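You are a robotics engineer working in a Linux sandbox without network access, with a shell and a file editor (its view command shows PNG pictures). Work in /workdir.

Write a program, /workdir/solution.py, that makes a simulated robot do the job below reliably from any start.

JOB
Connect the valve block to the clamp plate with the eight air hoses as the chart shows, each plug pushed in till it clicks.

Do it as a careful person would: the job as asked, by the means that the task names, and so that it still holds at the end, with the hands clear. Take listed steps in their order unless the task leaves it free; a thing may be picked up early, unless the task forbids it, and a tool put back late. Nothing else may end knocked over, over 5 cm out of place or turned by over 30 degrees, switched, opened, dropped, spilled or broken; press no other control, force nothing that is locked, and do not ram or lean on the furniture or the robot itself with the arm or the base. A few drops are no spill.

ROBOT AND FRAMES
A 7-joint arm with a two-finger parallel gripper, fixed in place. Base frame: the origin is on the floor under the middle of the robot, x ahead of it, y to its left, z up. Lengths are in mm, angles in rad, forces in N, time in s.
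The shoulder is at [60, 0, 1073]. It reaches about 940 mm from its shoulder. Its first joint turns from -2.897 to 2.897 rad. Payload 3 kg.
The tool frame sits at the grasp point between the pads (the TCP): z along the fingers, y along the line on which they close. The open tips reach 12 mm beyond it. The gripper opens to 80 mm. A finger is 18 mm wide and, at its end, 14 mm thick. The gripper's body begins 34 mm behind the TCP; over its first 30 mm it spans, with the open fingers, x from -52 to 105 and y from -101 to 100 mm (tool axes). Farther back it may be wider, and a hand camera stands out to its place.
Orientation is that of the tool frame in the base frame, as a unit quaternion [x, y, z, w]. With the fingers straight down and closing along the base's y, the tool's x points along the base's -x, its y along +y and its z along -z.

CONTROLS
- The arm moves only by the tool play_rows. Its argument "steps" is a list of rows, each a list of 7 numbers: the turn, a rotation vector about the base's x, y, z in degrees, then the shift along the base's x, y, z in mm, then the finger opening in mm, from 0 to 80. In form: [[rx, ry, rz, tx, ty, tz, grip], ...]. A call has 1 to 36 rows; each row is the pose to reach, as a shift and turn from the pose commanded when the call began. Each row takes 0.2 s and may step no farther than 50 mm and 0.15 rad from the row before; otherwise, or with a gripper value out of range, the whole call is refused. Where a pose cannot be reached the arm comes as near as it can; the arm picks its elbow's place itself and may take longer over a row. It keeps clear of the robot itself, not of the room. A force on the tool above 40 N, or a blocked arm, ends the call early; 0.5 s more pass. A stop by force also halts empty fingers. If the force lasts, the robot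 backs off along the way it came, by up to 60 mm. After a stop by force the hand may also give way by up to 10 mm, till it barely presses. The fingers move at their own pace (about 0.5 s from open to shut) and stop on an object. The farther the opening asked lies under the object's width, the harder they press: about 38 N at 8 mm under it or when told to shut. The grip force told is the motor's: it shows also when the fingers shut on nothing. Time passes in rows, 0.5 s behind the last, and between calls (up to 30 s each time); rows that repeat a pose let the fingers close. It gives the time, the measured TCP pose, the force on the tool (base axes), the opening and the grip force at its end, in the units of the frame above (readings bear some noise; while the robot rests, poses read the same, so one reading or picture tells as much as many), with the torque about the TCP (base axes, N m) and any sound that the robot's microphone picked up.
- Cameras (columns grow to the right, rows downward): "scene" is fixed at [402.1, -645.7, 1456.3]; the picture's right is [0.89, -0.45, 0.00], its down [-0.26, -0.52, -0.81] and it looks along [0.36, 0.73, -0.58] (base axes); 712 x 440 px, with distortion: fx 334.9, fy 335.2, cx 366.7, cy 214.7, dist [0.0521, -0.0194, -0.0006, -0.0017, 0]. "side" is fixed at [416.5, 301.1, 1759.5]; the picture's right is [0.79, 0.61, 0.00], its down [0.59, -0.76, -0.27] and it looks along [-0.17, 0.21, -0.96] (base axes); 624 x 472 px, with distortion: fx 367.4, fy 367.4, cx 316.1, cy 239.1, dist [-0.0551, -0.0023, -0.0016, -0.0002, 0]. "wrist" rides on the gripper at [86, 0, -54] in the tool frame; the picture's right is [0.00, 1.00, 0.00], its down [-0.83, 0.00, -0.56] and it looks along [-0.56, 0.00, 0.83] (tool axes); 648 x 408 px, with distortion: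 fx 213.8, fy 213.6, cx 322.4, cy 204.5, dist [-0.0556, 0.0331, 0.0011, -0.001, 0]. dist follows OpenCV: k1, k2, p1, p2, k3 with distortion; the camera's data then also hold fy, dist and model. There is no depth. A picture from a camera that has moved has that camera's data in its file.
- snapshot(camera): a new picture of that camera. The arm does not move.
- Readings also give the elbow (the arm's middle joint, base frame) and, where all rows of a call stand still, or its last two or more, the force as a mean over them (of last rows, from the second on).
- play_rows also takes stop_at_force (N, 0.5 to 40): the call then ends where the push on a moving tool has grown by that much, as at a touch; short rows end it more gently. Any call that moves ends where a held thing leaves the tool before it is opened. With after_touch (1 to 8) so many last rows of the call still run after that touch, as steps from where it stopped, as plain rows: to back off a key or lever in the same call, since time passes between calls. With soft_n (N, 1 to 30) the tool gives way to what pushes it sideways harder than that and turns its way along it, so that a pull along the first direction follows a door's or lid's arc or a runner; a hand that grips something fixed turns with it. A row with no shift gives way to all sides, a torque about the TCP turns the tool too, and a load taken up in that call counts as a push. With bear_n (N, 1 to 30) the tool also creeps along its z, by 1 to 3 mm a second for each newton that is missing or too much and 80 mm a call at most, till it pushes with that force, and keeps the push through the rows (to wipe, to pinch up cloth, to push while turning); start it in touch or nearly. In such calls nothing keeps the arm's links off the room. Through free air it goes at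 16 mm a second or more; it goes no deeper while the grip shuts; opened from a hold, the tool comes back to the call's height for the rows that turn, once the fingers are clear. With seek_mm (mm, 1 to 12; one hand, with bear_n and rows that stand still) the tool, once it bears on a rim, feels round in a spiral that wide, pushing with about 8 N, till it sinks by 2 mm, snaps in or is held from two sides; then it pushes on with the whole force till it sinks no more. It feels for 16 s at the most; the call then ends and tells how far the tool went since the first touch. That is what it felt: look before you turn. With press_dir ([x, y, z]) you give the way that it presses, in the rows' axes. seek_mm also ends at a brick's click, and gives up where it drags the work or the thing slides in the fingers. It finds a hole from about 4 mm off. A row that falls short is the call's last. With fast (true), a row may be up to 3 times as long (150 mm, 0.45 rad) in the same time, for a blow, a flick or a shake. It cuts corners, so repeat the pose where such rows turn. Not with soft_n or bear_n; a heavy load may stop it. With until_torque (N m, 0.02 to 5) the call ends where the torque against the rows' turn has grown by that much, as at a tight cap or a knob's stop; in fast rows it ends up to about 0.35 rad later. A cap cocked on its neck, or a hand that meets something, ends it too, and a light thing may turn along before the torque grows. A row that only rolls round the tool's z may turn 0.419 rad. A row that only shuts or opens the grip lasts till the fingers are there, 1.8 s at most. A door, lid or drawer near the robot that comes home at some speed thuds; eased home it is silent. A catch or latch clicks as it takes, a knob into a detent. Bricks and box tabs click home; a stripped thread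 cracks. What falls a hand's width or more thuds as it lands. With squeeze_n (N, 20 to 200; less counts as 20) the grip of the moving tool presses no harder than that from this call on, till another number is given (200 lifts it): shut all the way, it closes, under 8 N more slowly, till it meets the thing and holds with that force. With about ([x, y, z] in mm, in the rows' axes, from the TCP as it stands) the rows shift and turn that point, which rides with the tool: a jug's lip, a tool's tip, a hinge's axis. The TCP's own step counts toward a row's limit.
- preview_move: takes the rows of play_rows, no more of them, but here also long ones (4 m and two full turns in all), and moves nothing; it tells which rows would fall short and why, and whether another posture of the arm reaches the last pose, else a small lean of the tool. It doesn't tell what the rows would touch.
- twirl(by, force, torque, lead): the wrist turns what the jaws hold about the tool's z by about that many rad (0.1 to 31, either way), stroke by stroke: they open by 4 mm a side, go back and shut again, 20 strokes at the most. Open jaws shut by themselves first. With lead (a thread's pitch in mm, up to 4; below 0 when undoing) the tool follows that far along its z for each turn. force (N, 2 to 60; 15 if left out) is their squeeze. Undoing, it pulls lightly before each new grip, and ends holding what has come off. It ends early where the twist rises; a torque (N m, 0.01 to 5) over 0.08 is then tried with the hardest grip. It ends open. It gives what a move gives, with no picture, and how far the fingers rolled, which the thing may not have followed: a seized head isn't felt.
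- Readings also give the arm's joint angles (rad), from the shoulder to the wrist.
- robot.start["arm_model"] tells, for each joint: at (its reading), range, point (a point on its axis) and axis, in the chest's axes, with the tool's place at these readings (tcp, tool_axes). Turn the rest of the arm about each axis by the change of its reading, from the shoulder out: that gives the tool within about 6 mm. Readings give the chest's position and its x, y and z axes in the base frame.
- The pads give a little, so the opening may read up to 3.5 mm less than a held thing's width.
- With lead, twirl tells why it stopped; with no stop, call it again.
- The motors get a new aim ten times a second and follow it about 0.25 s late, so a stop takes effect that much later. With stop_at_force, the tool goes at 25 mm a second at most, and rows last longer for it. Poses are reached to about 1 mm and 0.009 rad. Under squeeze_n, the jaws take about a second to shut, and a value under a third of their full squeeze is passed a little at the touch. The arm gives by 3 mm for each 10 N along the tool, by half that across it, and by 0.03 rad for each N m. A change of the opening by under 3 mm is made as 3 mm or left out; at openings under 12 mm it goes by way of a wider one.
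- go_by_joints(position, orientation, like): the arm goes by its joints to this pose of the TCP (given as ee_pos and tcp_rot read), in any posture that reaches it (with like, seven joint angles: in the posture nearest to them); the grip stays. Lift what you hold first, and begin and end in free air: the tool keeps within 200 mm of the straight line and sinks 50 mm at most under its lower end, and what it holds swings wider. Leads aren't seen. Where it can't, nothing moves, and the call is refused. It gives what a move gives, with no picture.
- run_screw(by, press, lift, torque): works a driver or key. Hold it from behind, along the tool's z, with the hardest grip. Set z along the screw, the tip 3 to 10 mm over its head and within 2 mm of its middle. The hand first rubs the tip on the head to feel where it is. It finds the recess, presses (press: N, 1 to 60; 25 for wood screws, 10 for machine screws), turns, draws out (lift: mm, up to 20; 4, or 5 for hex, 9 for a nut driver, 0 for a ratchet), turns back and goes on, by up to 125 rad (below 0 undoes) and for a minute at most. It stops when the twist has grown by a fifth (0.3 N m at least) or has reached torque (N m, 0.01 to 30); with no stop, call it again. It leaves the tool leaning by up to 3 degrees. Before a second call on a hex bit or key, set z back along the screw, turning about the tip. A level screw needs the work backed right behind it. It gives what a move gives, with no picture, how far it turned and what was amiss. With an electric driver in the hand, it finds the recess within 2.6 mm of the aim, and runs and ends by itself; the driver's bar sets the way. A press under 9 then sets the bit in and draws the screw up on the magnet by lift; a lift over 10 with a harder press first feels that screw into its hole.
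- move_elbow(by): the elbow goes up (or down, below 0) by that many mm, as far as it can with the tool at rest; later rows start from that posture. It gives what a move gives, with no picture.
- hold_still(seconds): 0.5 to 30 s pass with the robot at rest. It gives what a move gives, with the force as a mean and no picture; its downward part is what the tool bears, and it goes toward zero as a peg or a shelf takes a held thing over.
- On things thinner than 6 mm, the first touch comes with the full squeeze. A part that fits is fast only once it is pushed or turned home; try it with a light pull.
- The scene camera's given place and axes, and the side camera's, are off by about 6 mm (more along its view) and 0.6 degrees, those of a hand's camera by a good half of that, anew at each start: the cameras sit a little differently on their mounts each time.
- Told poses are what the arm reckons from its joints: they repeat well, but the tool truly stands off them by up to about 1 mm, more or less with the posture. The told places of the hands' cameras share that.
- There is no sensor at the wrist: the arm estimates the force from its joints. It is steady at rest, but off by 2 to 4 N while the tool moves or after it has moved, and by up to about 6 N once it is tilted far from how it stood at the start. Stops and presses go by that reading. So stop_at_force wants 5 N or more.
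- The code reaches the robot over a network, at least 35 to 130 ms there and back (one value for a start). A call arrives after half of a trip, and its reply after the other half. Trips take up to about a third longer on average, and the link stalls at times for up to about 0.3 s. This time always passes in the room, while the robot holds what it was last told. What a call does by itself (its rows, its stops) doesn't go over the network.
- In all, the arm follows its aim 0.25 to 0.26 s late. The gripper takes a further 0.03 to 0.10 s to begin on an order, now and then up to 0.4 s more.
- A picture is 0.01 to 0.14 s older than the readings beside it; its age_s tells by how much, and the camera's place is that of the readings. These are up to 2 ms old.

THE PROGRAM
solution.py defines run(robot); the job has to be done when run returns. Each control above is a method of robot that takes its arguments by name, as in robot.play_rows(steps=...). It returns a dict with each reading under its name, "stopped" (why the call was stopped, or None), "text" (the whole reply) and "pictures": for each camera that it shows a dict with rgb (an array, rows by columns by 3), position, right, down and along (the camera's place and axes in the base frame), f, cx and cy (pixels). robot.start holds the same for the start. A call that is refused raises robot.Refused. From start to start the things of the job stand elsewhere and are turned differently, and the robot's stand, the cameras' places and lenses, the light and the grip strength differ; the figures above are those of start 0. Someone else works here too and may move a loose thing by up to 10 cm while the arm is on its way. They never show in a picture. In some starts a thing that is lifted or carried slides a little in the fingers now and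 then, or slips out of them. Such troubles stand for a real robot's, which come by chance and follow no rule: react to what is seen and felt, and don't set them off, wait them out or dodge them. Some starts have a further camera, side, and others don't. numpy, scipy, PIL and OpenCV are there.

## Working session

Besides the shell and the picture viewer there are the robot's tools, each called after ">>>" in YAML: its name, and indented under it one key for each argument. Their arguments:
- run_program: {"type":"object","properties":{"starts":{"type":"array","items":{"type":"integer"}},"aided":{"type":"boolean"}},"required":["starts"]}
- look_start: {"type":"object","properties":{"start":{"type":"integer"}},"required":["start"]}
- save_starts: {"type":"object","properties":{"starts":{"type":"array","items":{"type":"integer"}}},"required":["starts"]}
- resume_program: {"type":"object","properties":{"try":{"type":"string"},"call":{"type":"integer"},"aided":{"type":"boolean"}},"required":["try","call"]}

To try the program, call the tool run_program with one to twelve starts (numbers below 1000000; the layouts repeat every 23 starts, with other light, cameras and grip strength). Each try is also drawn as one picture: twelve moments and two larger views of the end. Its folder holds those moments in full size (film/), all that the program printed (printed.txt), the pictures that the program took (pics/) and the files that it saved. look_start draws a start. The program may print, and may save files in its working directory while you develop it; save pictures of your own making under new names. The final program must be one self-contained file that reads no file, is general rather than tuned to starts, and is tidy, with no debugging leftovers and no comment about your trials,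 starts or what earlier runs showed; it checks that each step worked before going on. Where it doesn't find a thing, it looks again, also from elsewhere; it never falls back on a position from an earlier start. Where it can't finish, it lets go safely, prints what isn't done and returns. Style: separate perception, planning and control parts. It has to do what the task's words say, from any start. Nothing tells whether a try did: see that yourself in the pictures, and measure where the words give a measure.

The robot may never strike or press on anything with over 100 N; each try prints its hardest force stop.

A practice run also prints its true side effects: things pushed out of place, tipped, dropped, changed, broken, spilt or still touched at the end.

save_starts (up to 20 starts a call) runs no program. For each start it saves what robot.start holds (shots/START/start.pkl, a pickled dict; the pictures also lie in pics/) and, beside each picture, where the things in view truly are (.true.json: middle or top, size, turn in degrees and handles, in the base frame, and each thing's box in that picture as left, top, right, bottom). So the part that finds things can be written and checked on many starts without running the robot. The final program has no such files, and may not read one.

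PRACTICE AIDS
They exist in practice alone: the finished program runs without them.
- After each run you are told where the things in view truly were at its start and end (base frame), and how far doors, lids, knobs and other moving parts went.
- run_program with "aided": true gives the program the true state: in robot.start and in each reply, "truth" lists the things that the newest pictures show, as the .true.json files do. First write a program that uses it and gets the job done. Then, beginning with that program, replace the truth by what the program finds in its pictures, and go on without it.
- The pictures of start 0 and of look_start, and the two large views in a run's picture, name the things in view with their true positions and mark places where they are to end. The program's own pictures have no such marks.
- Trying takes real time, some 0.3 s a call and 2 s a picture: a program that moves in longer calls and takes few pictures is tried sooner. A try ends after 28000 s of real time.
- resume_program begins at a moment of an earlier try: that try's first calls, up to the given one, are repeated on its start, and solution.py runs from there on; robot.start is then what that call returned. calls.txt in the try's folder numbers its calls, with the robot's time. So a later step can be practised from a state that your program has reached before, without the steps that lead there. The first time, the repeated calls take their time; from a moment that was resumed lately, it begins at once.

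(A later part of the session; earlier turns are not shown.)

```bash
cd /workdir; head -6 runs/010_start0/printed.txt | cut -c1-200
```

```text
t 17.1 aim [ 70.9 660.  775.3] at [71.3, 659.6, 775.4] F [0.5, -2.1, -1.1] T [0.18, 0.0, 0.13] o 14.1 38.1 None {'mean force': [0.85, -2.11, -0.93]} 2.1s
   23.1 [68.5, 676.3, 775.5] [-2.2  0.1  0.3] snap [-2.4, 12.7, 1.4] stopped in row 3: it sank and bears again, or is held from two sides; the commanded pose is now the measured one 14.1
t 23.9 aim [ 68.5 673.3 775.5] at [68.5, 676.2, 775.4] F [2.8, 5.6, -2.5] T [-0.01, 0.25, 0.15] o 14.1 37.7 None {} 1.1s
t 24.8 aim [ 68.5 670.3 775.5] at [68.6, 673.7, 775.3] F [2.5, 8.5, -2.8] T [-0.07, 0.27, 0.07] o 14.1 38.3 None {} 1.6s
t 25.6 aim [ 68.5 667.3 775.5] at [68.5, 668.8, 775.4] F [1.0, 3.2, 0.0] T [-0.11, 0.18, 0.04] o 14.1 37.8 None {} 1.7s
t 26.6 aim [ 68.4 655.  775.3] at [68.6, 655.7, 774.8] F [2.3, -2.3, -0.7] T [0.14, 0.4, 0.17] o 14.1 38.6 None {'heard': 'pop'} 1.3s
```

```bash
cd /workdir; cat > solution.py <<'E'
import numpy as np, time
from scipy.spatial.transform import Rotation as Rot
def tool(yaw,pitch=0,roll=0):
    return Rot.from_euler('z',yaw,degrees=True)*Rot.from_euler('y',-pitch,degrees=True)*Rot.from_euler('x',roll,degrees=True)*Rot.from_quat([0,1,0,0])
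def run(robot):
    t0=time.time()
    last=[robot.start]
    def move(p,R,g=80):
        p0=np.array(last[0]['ee_pos']); R0=Rot.from_quat(last[0]['tcp_rot'])
        d=np.array(p)-p0; rv=(R*R0.inv()).as_rotvec()
        n=int(max(1,np.ceil(np.linalg.norm(d)/45),np.ceil(np.linalg.norm(rv)/0.14)))
        rows=[[float(x) for x in [*np.degrees(rv*k/n),*(d*k/n),g]] for k in range(1,n+1)]
        last[0]=r=robot.play_rows(steps=rows+rows[-1:])
        if r['stopped'] or any('reach' in k for k in r): print(np.round(p),r['stopped'],[v for k,v in r.items() if 'reach' in k])
    snap=lambda: robot.snapshot(camera='wrist')
    T=robot.start['truth']; T=T['things'] if isinstance(T,dict) else T
    P=[np.array(t['centre']) for t in T if 'plug' in t['name']][:2]
    ang=np.round(np.degrees(np.arctan2(*(P[1]-P[0])[1::-1]))/45)*45
    B=Rot.from_euler('z',ang,degrees=True)
    O=(P[0]+P[1])/2+B.apply([-280,265,-7])
    p=np.array(robot.start['ee_pos']); az=np.arctan2(p[1],p[0]-60)
    move([60+400*np.cos(az),400*np.sin(az),1150],tool(np.degrees(az),-10)); snap()
    for q,y,pi,g in [((280,-140,240),0,-15,80),((280,-72,160),0,0,80),((120,-50,110),0,5,80),((440,-60,110),0,12,80),((400,-80,130),35,15,80),((160,-80,130),-35,10,80),((280,-60,280),0,55,80),
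        ((10,-150,80),90,0,24),((10,-150,35),90,15,24),((280,-150,150),0,0,24),((550,-150,80),-90,0,24),((550,-150,35),-90,15,24)]:
        move(O+B.apply(q),tool(ang+90+y,pi),g); snap()
    print('wall',t0,time.time())
E
```

```text
(no output)
```

>>> run_program:
  starts: [0,1,2,3,4,5,6,7,8,9,10,11]
  aided: true

```text
start 0: the program ran to its end; ended at 33 s after 26 calls; force stops 0; side effects: none; picture: runs/011_start0/film.png
truly, at the start (base frame, mm): blue air hose middle [270.0, 423.0, 744.0]; blue hose plug middle [10.0, 419.0, 747.0], turned -89.0 degrees; blue hose plug middle [530.0, 428.0, 747.0], turned -90.0 degrees; yellow air hose middle [280.0, 456.0, 744.0]; yellow hose plug middle [20.0, 456.0, 747.0], turned -92.0 degrees; yellow hose plug middle [540.0, 456.0, 747.0], turned -92.0 degrees; blue air hose middle [280.0, 484.0, 744.0]; blue hose plug middle [20.0, 484.0, 747.0], turned -95.0 degrees; blue hose plug middle [540.0, 484.0, 747.0], turned -107.0 degrees; yellow air hose middle [280.0, 512.0, 744.0]; yellow hose plug middle [20.0, 512.0, 747.0], turned -92.0 degrees; yellow hose plug middle [540.0, 512.0, 747.0], turned -92.0 degrees; blue air hose middle [280.0, 540.0, 744.0]; blue hose plug middle [20.0, 540.0, 747.0], turned -95.0 degrees; blue hose plug middle [540.0, 540.0, 747.0], turned -104.0 degrees; yellow air hose middle [356.0, 596.0, 747.0]
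truly, at the end (base frame, mm): blue air hose middle [270.0, 423.0, 744.0]; blue hose plug middle [10.0, 419.0, 747.0], turned -89.0 degrees; blue hose plug middle [530.0, 428.0, 747.0], turned -90.0 degrees; yellow air hose middle [280.0, 456.0, 744.0]; yellow hose plug middle [20.0, 456.0, 747.0], turned -92.0 degrees; yellow hose plug middle [540.0, 456.0, 747.0], turned -92.0 degrees; blue air hose middle [280.0, 484.0, 744.0]; blue hose plug middle [20.0, 484.0, 747.0], turned -95.0 degrees; blue hose plug middle [540.0, 484.0, 747.0], turned -107.0 degrees; yellow air hose middle [280.0, 512.0, 744.0]; yellow hose plug middle [20.0, 512.0, 747.0], turned -92.0 degrees; yellow hose plug middle [540.0, 512.0, 747.0], turned -92.0 degrees; blue air hose middle [280.0, 540.0, 744.0]; blue hose plug middle [20.0, 540.0, 747.0], turned -95.0 degrees; blue hose plug middle [540.0, 540.0, 747.0], turned -104.0 degrees; yellow air hose middle [356.0, 596.0, 747.0]
wall 1798196053.6703627 1798196085.732239

start 1: the program ran to its end; ended at 33 s after 26 calls; force stops 0; side effects: none; picture: runs/011_start1/film.png
truly, at the start (base frame, mm): blue air hose middle [220.0, 413.0, 744.0]; blue hose plug middle [-40.0, 405.0, 747.0], turned -96.0 degrees; blue hose plug middle [480.0, 416.0, 747.0], turned -118.0 degrees; yellow air hose middle [230.0, 452.0, 744.0]; yellow hose plug middle [-30.0, 456.0, 747.0], turned -107.0 degrees; yellow hose plug middle [490.0, 438.0, 747.0], turned -104.0 degrees; blue air hose middle [230.0, 484.0, 744.0]; blue hose plug middle [-30.0, 484.0, 747.0], turned -98.0 degrees; blue hose plug middle [490.0, 484.0, 747.0], turned 108.0 degrees; yellow air hose middle [334.0, 622.0, 749.0]; yellow hose plug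 middle [79.0, 675.0, 748.0], turned -98.0 degrees; yellow hose plug middle [589.0, 572.0, 747.0], turned 82.0 degrees; blue air hose middle [223.0, 529.0, 744.0]; blue hose plug middle [-37.0, 536.0, 747.0], turned -97.0 degrees; blue hose plug middle [483.0, 526.0, 747.0], turned -93.0 degrees; yellow air hose middle [226.0, 545.0, 746.0]
truly, at the end (base frame, mm): blue air hose middle [220.0, 413.0, 744.0]; blue hose plug middle [-40.0, 405.0, 747.0], turned -96.0 degrees; blue hose plug middle [480.0, 416.0, 747.0], turned -118.0 degrees; yellow air hose middle [230.0, 452.0, 744.0]; yellow hose plug middle [-30.0, 456.0, 747.0], turned -107.0 degrees; yellow hose plug middle [490.0, 438.0, 747.0], turned -104.0 degrees; blue air hose middle [230.0, 484.0, 744.0]; blue hose plug middle [-30.0, 484.0, 747.0], turned -98.0 degrees; blue hose plug middle [490.0, 484.0, 747.0], turned 108.0 degrees; yellow air hose middle [334.0, 622.0, 749.0]; yellow hose plug middle [79.0, 675.0, 748.0], turned -98.0 degrees; yellow hose plug middle [589.0, 572.0, 747.0], turned 82.0 degrees; blue air hose middle [223.0, 529.0, 744.0]; blue hose plug middle [-37.0, 536.0, 747.0], turned -97.0 degrees; blue hose plug middle [483.0, 526.0, 747.0], turned -93.0 degrees; yellow air hose middle [226.0, 545.0, 746.0]
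wall 1798196100.7043414 1798196129.1710413

start 2: the program ran to its end; ended at 32 s after 26 calls; force stops 0; side effects: none; picture: runs/011_start2/film.png
truly, at the start (base frame, mm): blue air hose middle [310.0, 417.0, 744.0]; blue hose plug middle [50.0, 408.0, 747.0], turned -88.0 degrees; blue hose plug middle [570.0, 427.0, 747.0], turned -89.0 degrees; yellow air hose middle [235.0, 438.0, 744.0]; yellow hose plug middle [-25.0, 428.0, 747.0], turned -91.0 degrees; yellow hose plug middle [494.0, 448.0, 747.0], turned -90.0 degrees; blue air hose middle [315.0, 471.0, 744.0]; blue hose plug middle [55.0, 471.0, 747.0], turned -90.0 degrees; blue hose plug middle [575.0, 470.0, 747.0], turned -91.0 degrees; yellow air hose middle [387.0, 556.0, 744.0]; yellow hose plug middle [132.0, 506.0, 747.0], turned -138.0 degrees; yellow hose plug middle [642.0, 602.0, 747.0], turned -103.0 degrees; blue air hose middle [261.0, 524.0, 746.0]; blue hose plug middle [3.0, 547.0, 747.0], turned -98.0 degrees; blue hose plug middle [521.0, 518.0, 747.0], turned 90.0 degrees; yellow air hose middle [280.0, 579.0, 745.0]
truly, at the end (base frame, mm): blue air hose middle [310.0, 417.0, 744.0]; blue hose plug middle [50.0, 408.0, 747.0], turned -88.0 degrees; blue hose plug middle [570.0, 427.0, 747.0], turned -89.0 degrees; yellow air hose middle [235.0, 438.0, 744.0]; yellow hose plug middle [-25.0, 428.0, 747.0], turned -91.0 degrees; yellow hose plug middle [494.0, 448.0, 747.0], turned -90.0 degrees; blue air hose middle [315.0, 471.0, 744.0]; blue hose plug middle [55.0, 471.0, 747.0], turned -90.0 degrees; blue hose plug middle [575.0, 470.0, 747.0], turned -91.0 degrees; yellow air hose middle [387.0, 556.0, 744.0]; yellow hose plug middle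 [132.0, 506.0, 747.0], turned -138.0 degrees; yellow hose plug middle [642.0, 602.0, 747.0], turned -103.0 degrees; blue air hose middle [261.0, 524.0, 746.0]; blue hose plug middle [3.0, 547.0, 747.0], turned -98.0 degrees; blue hose plug middle [521.0, 518.0, 747.0], turned 90.0 degrees; yellow air hose middle [280.0, 579.0, 745.0]
wall 1798196080.8657246 1798196111.2658992

start 3: the program ran to its end; ended at 30 s after 26 calls; force stops 0; side effects: none; picture: runs/011_start3/film.png
truly, at the start (base frame, mm): blue air hose middle [430.0, 104.0, 744.0]; blue hose plug middle [246.0, 288.0, 747.0], turned -135.0 degrees; blue hose plug middle [614.0, -79.0, 747.0], turned -136.0 degrees; yellow air hose middle [450.0, 124.0, 744.0]; yellow hose plug middle [266.0, 308.0, 747.0], turned -137.0 degrees; yellow hose plug middle [634.0, -60.0, 747.0], turned -137.0 degrees; blue air hose middle [553.0, 71.0, 744.0]; blue hose plug middle [360.0, 244.0, 747.0], turned 41.0 degrees; blue hose plug middle [766.0, -76.0, 747.0], turned -122.0 degrees; yellow air hose middle [484.0, 160.0, 745.0]; yellow hose plug middle [305.0, 349.0, 747.0], turned 44.0 degrees; yellow hose plug middle [656.0, -34.0, 748.0], turned -132.0 degrees; blue air hose middle [509.0, 184.0, 744.0]; blue hose plug middle [325.0, 368.0, 747.0], turned -140.0 degrees; blue hose plug middle [693.0, 0.0, 747.0], turned -154.0 degrees; yellow air hose middle [717.0, 177.0, 768.0]
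truly, at the end (base frame, mm): blue air hose middle [430.0, 104.0, 744.0]; blue hose plug middle [246.0, 288.0, 747.0], turned -135.0 degrees; blue hose plug middle [614.0, -79.0, 747.0], turned -136.0 degrees; yellow air hose middle [450.0, 124.0, 744.0]; yellow hose plug middle [266.0, 308.0, 747.0], turned -137.0 degrees; yellow hose plug middle [634.0, -60.0, 747.0], turned -137.0 degrees; blue air hose middle [553.0, 71.0, 744.0]; blue hose plug middle [360.0, 244.0, 747.0], turned 41.0 degrees; blue hose plug middle [766.0, -76.0, 747.0], turned -122.0 degrees; yellow air hose middle [484.0, 160.0, 745.0]; yellow hose plug middle [305.0, 349.0, 747.0], turned 44.0 degrees; yellow hose plug middle [656.0, -34.0, 748.0], turned -132.0 degrees; blue air hose middle [509.0, 184.0, 744.0]; blue hose plug middle [325.0, 368.0, 747.0], turned -140.0 degrees; blue hose plug middle [693.0, 0.0, 747.0], turned -154.0 degrees; yellow air hose middle [717.0, 177.0, 768.0]
wall 1798196099.6694434 1798196127.0946894

start 4: the program ran to its end; ended at 29 s after 26 calls; force stops 0; side effects: none; picture: runs/011_start4/film.png
truly, at the start (base frame, mm): blue air hose middle [448.0, 144.0, 744.0]; blue hose plug middle [266.0, 329.0, 747.0], turned -136.0 degrees; blue hose plug middle [631.0, -41.0, 747.0], turned -137.0 degrees; yellow air hose middle [450.0, 195.0, 744.0]; yellow hose plug middle [266.0, 379.0, 747.0], turned -137.0 degrees; yellow hose plug middle [634.0, 11.0, 747.0], turned -136.0 degrees; blue air hose middle [469.0, 214.0, 744.0]; blue hose plug middle [286.0, 399.0, 747.0], turned -142.0 degrees; blue hose plug middle [645.0, 24.0, 747.0], turned -176.0 degrees; yellow air hose middle [486.0, 231.0, 744.0]; yellow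 hose plug middle [306.0, 418.0, 747.0], turned -151.0 degrees; yellow hose plug middle [656.0, 35.0, 747.0], turned -155.0 degrees; blue air hose middle [575.0, 210.0, 746.0]; blue hose plug middle [379.0, 380.0, 747.0], turned -149.0 degrees; blue hose plug middle [769.0, 38.0, 747.0], turned 48.0 degrees; yellow air hose middle [506.0, 278.0, 744.0]
truly, at the end (base frame, mm): blue air hose middle [448.0, 144.0, 744.0]; blue hose plug middle [266.0, 329.0, 747.0], turned -136.0 degrees; blue hose plug middle [631.0, -41.0, 747.0], turned -137.0 degrees; yellow air hose middle [450.0, 195.0, 744.0]; yellow hose plug middle [266.0, 379.0, 747.0], turned -137.0 degrees; yellow hose plug middle [634.0, 11.0, 747.0], turned -136.0 degrees; blue air hose middle [469.0, 214.0, 744.0]; blue hose plug middle [286.0, 399.0, 747.0], turned -142.0 degrees; blue hose plug middle [645.0, 24.0, 747.0], turned -176.0 degrees; yellow air hose middle [486.0, 231.0, 744.0]; yellow hose plug middle [306.0, 418.0, 747.0], turned -151.0 degrees; yellow hose plug middle [656.0, 35.0, 747.0], turned -155.0 degrees; blue air hose middle [575.0, 210.0, 746.0]; blue hose plug middle [379.0, 380.0, 747.0], turned -149.0 degrees; blue hose plug middle [769.0, 38.0, 747.0], turned 48.0 degrees; yellow air hose middle [506.0, 278.0, 744.0]
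wall 1798196052.7599578 1798196082.0814323

start 5: the program ran to its end; ended at 31 s after 26 calls; force stops 0; side effects: none; picture: runs/011_start5/film.png
truly, at the start (base frame, mm): blue air hose middle [326.0, -311.0, 746.0]; blue hose plug middle [396.0, -65.0, 748.0], turned 166.0 degrees; blue hose plug middle [318.0, -568.0, 747.0], turned 5.0 degrees; yellow air hose middle [343.0, -208.0, 744.0]; yellow hose plug middle [310.0, 49.0, 747.0], turned 173.0 degrees; yellow hose plug middle [341.0, -467.0, 747.0], turned 145.0 degrees; blue air hose middle [387.0, -292.0, 744.0]; blue hose plug middle [380.0, -32.0, 747.0], turned 79.0 degrees; blue hose plug middle [393.0, -552.0, 747.0], turned 144.0 degrees; yellow air hose middle [411.0, -230.0, 744.0]; yellow hose plug middle [412.0, 30.0, 747.0], turned 164.0 degrees; yellow hose plug middle [412.0, -490.0, 747.0], turned 163.0 degrees; blue air hose middle [498.0, -337.0, 747.0]; blue hose plug middle [425.0, -88.0, 747.0], turned -161.0 degrees; blue hose plug middle [543.0, -591.0, 747.0], turned 4.0 degrees; yellow air hose middle [463.0, -208.0, 744.0]
truly, at the end (base frame, mm): blue air hose middle [326.0, -311.0, 746.0]; blue hose plug middle [396.0, -65.0, 748.0], turned 166.0 degrees; blue hose plug middle [318.0, -568.0, 747.0], turned 5.0 degrees; yellow air hose middle [343.0, -208.0, 744.0]; yellow hose plug middle [310.0, 49.0, 747.0], turned 173.0 degrees; yellow hose plug middle [341.0, -467.0, 747.0], turned 145.0 degrees; blue air hose middle [387.0, -292.0, 744.0]; blue hose plug middle [380.0, -32.0, 747.0], turned 79.0 degrees; blue hose plug middle [393.0, -552.0, 747.0], turned 144.0 degrees; yellow air hose middle [411.0, -230.0, 744.0]; yellow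 hose plug middle [412.0, 30.0, 747.0], turned 164.0 degrees; yellow hose plug middle [412.0, -490.0, 747.0], turned 163.0 degrees; blue air hose middle [498.0, -337.0, 747.0]; blue hose plug middle [425.0, -88.0, 747.0], turned -161.0 degrees; blue hose plug middle [543.0, -591.0, 747.0], turned 4.0 degrees; yellow air hose middle [463.0, -208.0, 744.0]
wall 1798196053.0226147 1798196083.5328932

start 6: the program ran to its end; ended at 31 s after 26 calls; force stops 0; side effects: none; picture: runs/011_start6/film.png
truly, at the start (base frame, mm): blue air hose middle [353.0, 364.0, 744.0]; blue hose plug middle [94.0, 371.0, 747.0], turned -92.0 degrees; blue hose plug middle [613.0, 358.0, 747.0], turned -93.0 degrees; yellow air hose middle [380.0, 406.0, 744.0]; yellow hose plug middle [120.0, 406.0, 747.0], turned -92.0 degrees; yellow hose plug middle [640.0, 406.0, 747.0], turned -91.0 degrees; blue air hose middle [380.0, 434.0, 744.0]; blue hose plug middle [120.0, 434.0, 747.0], turned -90.0 degrees; blue hose plug middle [640.0, 434.0, 747.0], turned -91.0 degrees; yellow air hose middle [380.0, 462.0, 744.0]; yellow hose plug middle [120.0, 462.0, 747.0], turned -92.0 degrees; yellow hose plug middle [640.0, 462.0, 747.0], turned -91.0 degrees; blue air hose middle [380.0, 490.0, 744.0]; blue hose plug middle [120.0, 490.0, 747.0], turned -90.0 degrees; blue hose plug middle [640.0, 490.0, 747.0], turned -91.0 degrees; yellow air hose middle [380.0, 518.0, 744.0]
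truly, at the end (base frame, mm): blue air hose middle [353.0, 364.0, 744.0]; blue hose plug middle [94.0, 371.0, 747.0], turned -92.0 degrees; blue hose plug middle [613.0, 358.0, 747.0], turned -93.0 degrees; yellow air hose middle [380.0, 406.0, 744.0]; yellow hose plug middle [120.0, 406.0, 747.0], turned -92.0 degrees; yellow hose plug middle [640.0, 406.0, 747.0], turned -91.0 degrees; blue air hose middle [380.0, 434.0, 744.0]; blue hose plug middle [120.0, 434.0, 747.0], turned -90.0 degrees; blue hose plug middle [640.0, 434.0, 747.0], turned -91.0 degrees; yellow air hose middle [380.0, 462.0, 744.0]; yellow hose plug middle [120.0, 462.0, 747.0], turned -92.0 degrees; yellow hose plug middle [640.0, 462.0, 747.0], turned -91.0 degrees; blue air hose middle [380.0, 490.0, 744.0]; blue hose plug middle [120.0, 490.0, 747.0], turned -90.0 degrees; blue hose plug middle [640.0, 490.0, 747.0], turned -91.0 degrees; yellow air hose middle [380.0, 518.0, 744.0]
wall 1798196098.8728507 1798196126.5107524

start 7: the program ran to its end; ended at 31 s after 26 calls; force stops 0; side effects: none; picture: runs/011_start7/film.png
truly, at the start (base frame, mm): blue air hose middle [453.0, 131.0, 744.0]; blue hose plug middle [269.0, 315.0, 747.0], turned -145.0 degrees; blue hose plug middle [635.0, -54.0, 747.0], turned 131.0 degrees; yellow air hose middle [485.0, 160.0, 744.0]; yellow hose plug middle [301.0, 344.0, 747.0], turned -137.0 degrees; yellow hose plug middle [669.0, -24.0, 747.0], turned -137.0 degrees; blue air hose middle [561.0, 149.0, 746.0]; blue hose plug middle [359.0, 312.0, 747.0], turned 51.0 degrees; blue hose plug middle [773.0, -1.0, 747.0], turned -120.0 degrees; yellow air hose middle [528.0, 201.0, 744.0]; yellow hose plug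 middle [342.0, 380.0, 747.0], turned -139.0 degrees; yellow hose plug middle [688.0, -3.0, 747.0], turned -155.0 degrees; blue air hose middle [520.0, 210.0, 748.0]; blue hose plug middle [355.0, 399.0, 747.0], turned 51.0 degrees; blue hose plug middle [583.0, -27.0, 748.0], turned 179.0 degrees; yellow air hose middle [679.0, 265.0, 746.0]
truly, at the end (base frame, mm): blue air hose middle [453.0, 131.0, 744.0]; blue hose plug middle [269.0, 315.0, 747.0], turned -145.0 degrees; blue hose plug middle [635.0, -54.0, 747.0], turned 131.0 degrees; yellow air hose middle [485.0, 160.0, 744.0]; yellow hose plug middle [301.0, 344.0, 747.0], turned -137.0 degrees; yellow hose plug middle [669.0, -24.0, 747.0], turned -137.0 degrees; blue air hose middle [561.0, 149.0, 746.0]; blue hose plug middle [359.0, 312.0, 747.0], turned 51.0 degrees; blue hose plug middle [773.0, -1.0, 747.0], turned -120.0 degrees; yellow air hose middle [528.0, 201.0, 744.0]; yellow hose plug middle [342.0, 380.0, 747.0], turned -139.0 degrees; yellow hose plug middle [688.0, -3.0, 747.0], turned -155.0 degrees; blue air hose middle [520.0, 210.0, 748.0]; blue hose plug middle [355.0, 399.0, 747.0], turned 51.0 degrees; blue hose plug middle [583.0, -27.0, 748.0], turned 179.0 degrees; yellow air hose middle [679.0, 265.0, 746.0]
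wall 1798196078.8807948 1798196109.6398997

start 8: the program ran to its end; ended at 32 s after 26 calls; force stops 0; side effects: none; picture: runs/011_start8/film.png
truly, at the start (base frame, mm): blue air hose middle [332.0, 326.0, 744.0]; blue hose plug middle [150.0, 511.0, 747.0], turned -136.0 degrees; blue hose plug middle [514.0, 141.0, 747.0], turned -137.0 degrees; yellow air hose middle [379.0, 337.0, 744.0]; yellow hose plug middle [195.0, 520.0, 747.0], turned -137.0 degrees; yellow hose plug middle [563.0, 153.0, 747.0], turned -136.0 degrees; blue air hose middle [399.0, 356.0, 744.0]; blue hose plug middle [215.0, 540.0, 747.0], turned -135.0 degrees; blue hose plug middle [583.0, 172.0, 747.0], turned -136.0 degrees; yellow air hose middle [497.0, 319.0, 744.0]; yellow hose plug middle [300.0, 486.0, 747.0], turned 78.0 degrees; yellow hose plug middle [706.0, 164.0, 747.0], turned -150.0 degrees; blue air hose middle [441.0, 399.0, 745.0]; blue hose plug middle [255.0, 580.0, 747.0], turned -142.0 degrees; blue hose plug middle [624.0, 213.0, 748.0], turned -47.0 degrees; yellow air hose middle [458.0, 420.0, 744.0]
truly, at the end (base frame, mm): blue air hose middle [332.0, 326.0, 744.0]; blue hose plug middle [150.0, 511.0, 747.0], turned -136.0 degrees; blue hose plug middle [514.0, 141.0, 747.0], turned -137.0 degrees; yellow air hose middle [379.0, 337.0, 744.0]; yellow hose plug middle [195.0, 520.0, 747.0], turned -137.0 degrees; yellow hose plug middle [563.0, 153.0, 747.0], turned -136.0 degrees; blue air hose middle [399.0, 356.0, 744.0]; blue hose plug middle [215.0, 540.0, 747.0], turned -135.0 degrees; blue hose plug middle [583.0, 172.0, 747.0], turned -136.0 degrees; yellow air hose middle [497.0, 319.0, 744.0]; yellow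 hose plug middle [300.0, 486.0, 747.0], turned 78.0 degrees; yellow hose plug middle [706.0, 164.0, 747.0], turned -150.0 degrees; blue air hose middle [441.0, 399.0, 745.0]; blue hose plug middle [255.0, 580.0, 747.0], turned -142.0 degrees; blue hose plug middle [624.0, 213.0, 748.0], turned -47.0 degrees; yellow air hose middle [458.0, 420.0, 744.0]
wall 1798196101.406595 1798196130.3171067

start 9: the program ran to its end; ended at 30 s after 26 calls; force stops 0; side effects: none; picture: runs/011_start9/film.png
truly, at the start (base frame, mm): blue air hose middle [484.0, 100.0, 744.0]; blue hose plug middle [298.0, 282.0, 747.0], turned -135.0 degrees; blue hose plug middle [670.0, -82.0, 747.0], turned -136.0 degrees; yellow air hose middle [485.0, 160.0, 744.0]; yellow hose plug middle [301.0, 344.0, 747.0], turned -137.0 degrees; yellow hose plug middle [669.0, -24.0, 747.0], turned -136.0 degrees; blue air hose middle [546.0, 133.0, 744.0]; blue hose plug middle [357.0, 312.0, 747.0], turned -133.0 degrees; blue hose plug middle [734.0, -45.0, 747.0], turned -134.0 degrees; yellow air hose middle [507.0, 205.0, 744.0]; yellow hose plug middle [321.0, 387.0, 747.0], turned -137.0 degrees; yellow hose plug middle [692.0, 23.0, 747.0], turned -137.0 degrees; blue air hose middle [635.0, 201.0, 747.0]; blue hose plug middle [407.0, 324.0, 747.0], turned 62.0 degrees; blue hose plug middle [852.0, 58.0, 748.0], turned -126.0 degrees; yellow air hose middle [559.0, 235.0, 744.0]
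truly, at the end (base frame, mm): blue air hose middle [484.0, 100.0, 744.0]; blue hose plug middle [298.0, 282.0, 747.0], turned -135.0 degrees; blue hose plug middle [670.0, -82.0, 747.0], turned -136.0 degrees; yellow air hose middle [485.0, 160.0, 744.0]; yellow hose plug middle [301.0, 344.0, 747.0], turned -137.0 degrees; yellow hose plug middle [669.0, -24.0, 747.0], turned -136.0 degrees; blue air hose middle [546.0, 133.0, 744.0]; blue hose plug middle [357.0, 312.0, 747.0], turned -133.0 degrees; blue hose plug middle [734.0, -45.0, 747.0], turned -134.0 degrees; yellow air hose middle [507.0, 205.0, 744.0]; yellow hose plug middle [321.0, 387.0, 747.0], turned -137.0 degrees; yellow hose plug middle [692.0, 23.0, 747.0], turned -137.0 degrees; blue air hose middle [635.0, 201.0, 747.0]; blue hose plug middle [407.0, 324.0, 747.0], turned 62.0 degrees; blue hose plug middle [852.0, 58.0, 748.0], turned -126.0 degrees; yellow air hose middle [559.0, 235.0, 744.0]
wall 1798196053.5221763 1798196083.2661314

start 10: the program ran to its end; ended at 30 s after 26 calls; force stops 0; side effects: none; picture: runs/011_start10/film.png
truly, at the start (base frame, mm): blue air hose middle [271.0, 417.0, 744.0]; blue hose plug middle [12.0, 408.0, 747.0], turned -93.0 degrees; blue hose plug middle [531.0, 427.0, 747.0], turned -96.0 degrees; yellow air hose middle [368.0, 461.0, 748.0]; yellow hose plug middle [112.0, 421.0, 748.0], turned -84.0 degrees; yellow hose plug middle [619.0, 528.0, 747.0], turned 106.0 degrees; blue air hose middle [240.0, 461.0, 744.0]; blue hose plug middle [-17.0, 491.0, 747.0], turned -101.0 degrees; blue hose plug middle [498.0, 463.0, 747.0], turned -80.0 degrees; yellow air hose middle [328.0, 505.0, 744.0]; yellow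 hose plug middle [70.0, 520.0, 747.0], turned -91.0 degrees; yellow hose plug middle [587.0, 478.0, 747.0], turned -96.0 degrees; blue air hose middle [254.0, 553.0, 746.0]; blue hose plug middle [-2.0, 544.0, 747.0], turned -92.0 degrees; blue hose plug middle [491.0, 637.0, 748.0], turned 125.0 degrees; yellow air hose middle [280.0, 569.0, 744.0]
truly, at the end (base frame, mm): blue air hose middle [271.0, 417.0, 744.0]; blue hose plug middle [12.0, 408.0, 747.0], turned -93.0 degrees; blue hose plug middle [531.0, 427.0, 747.0], turned -96.0 degrees; yellow air hose middle [368.0, 461.0, 748.0]; yellow hose plug middle [112.0, 421.0, 748.0], turned -84.0 degrees; yellow hose plug middle [619.0, 528.0, 747.0], turned 106.0 degrees; blue air hose middle [240.0, 461.0, 744.0]; blue hose plug middle [-17.0, 491.0, 747.0], turned -101.0 degrees; blue hose plug middle [498.0, 463.0, 747.0], turned -80.0 degrees; yellow air hose middle [328.0, 505.0, 744.0]; yellow hose plug middle [70.0, 520.0, 747.0], turned -91.0 degrees; yellow hose plug middle [587.0, 478.0, 747.0], turned -96.0 degrees; blue air hose middle [254.0, 553.0, 746.0]; blue hose plug middle [-2.0, 544.0, 747.0], turned -92.0 degrees; blue hose plug middle [491.0, 637.0, 748.0], turned 125.0 degrees; yellow air hose middle [280.0, 569.0, 744.0]
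wall 1798196076.954457 1798196107.993401

start 11: the program ran to its end; ended at 32 s after 26 calls; force stops 0; side effects: none; picture: runs/011_start11/film.png
truly, at the start (base frame, mm): blue air hose middle [410.0, 245.0, 744.0]; blue hose plug middle [221.0, 424.0, 747.0], turned -134.0 degrees; blue hose plug middle [599.0, 66.0, 747.0], turned -135.0 degrees; yellow air hose middle [480.0, 217.0, 744.0]; yellow hose plug middle [300.0, 405.0, 747.0], turned -139.0 degrees; yellow hose plug middle [660.0, 29.0, 747.0], turned -138.0 degrees; blue air hose middle [454.0, 282.0, 744.0]; blue hose plug middle [269.0, 466.0, 747.0], turned -135.0 degrees; blue hose plug middle [638.0, 99.0, 747.0], turned -136.0 degrees; yellow air hose middle [489.0, 306.0, 744.0]; yellow hose plug middle [305.0, 489.0, 747.0], turned -137.0 degrees; yellow hose plug middle [673.0, 122.0, 747.0], turned -136.0 degrees; blue air hose middle [509.0, 325.0, 744.0]; blue hose plug middle [325.0, 509.0, 747.0], turned -135.0 degrees; blue hose plug middle [693.0, 141.0, 747.0], turned -136.0 degrees; yellow air hose middle [592.0, 308.0, 744.0]
truly, at the end (base frame, mm): blue air hose middle [410.0, 245.0, 744.0]; blue hose plug middle [221.0, 424.0, 747.0], turned -134.0 degrees; blue hose plug middle [599.0, 66.0, 747.0], turned -135.0 degrees; yellow air hose middle [480.0, 217.0, 744.0]; yellow hose plug middle [300.0, 405.0, 747.0], turned -139.0 degrees; yellow hose plug middle [660.0, 29.0, 747.0], turned -138.0 degrees; blue air hose middle [454.0, 282.0, 744.0]; blue hose plug middle [269.0, 466.0, 747.0], turned -135.0 degrees; blue hose plug middle [638.0, 99.0, 747.0], turned -136.0 degrees; yellow air hose middle [489.0, 306.0, 744.0]; yellow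 hose plug middle [305.0, 489.0, 747.0], turned -137.0 degrees; yellow hose plug middle [673.0, 122.0, 747.0], turned -136.0 degrees; blue air hose middle [509.0, 325.0, 744.0]; blue hose plug middle [325.0, 509.0, 747.0], turned -135.0 degrees; blue hose plug middle [693.0, 141.0, 747.0], turned -136.0 degrees; yellow air hose middle [592.0, 308.0, 744.0]
wall 1798196077.90141 1798196109.607953
```

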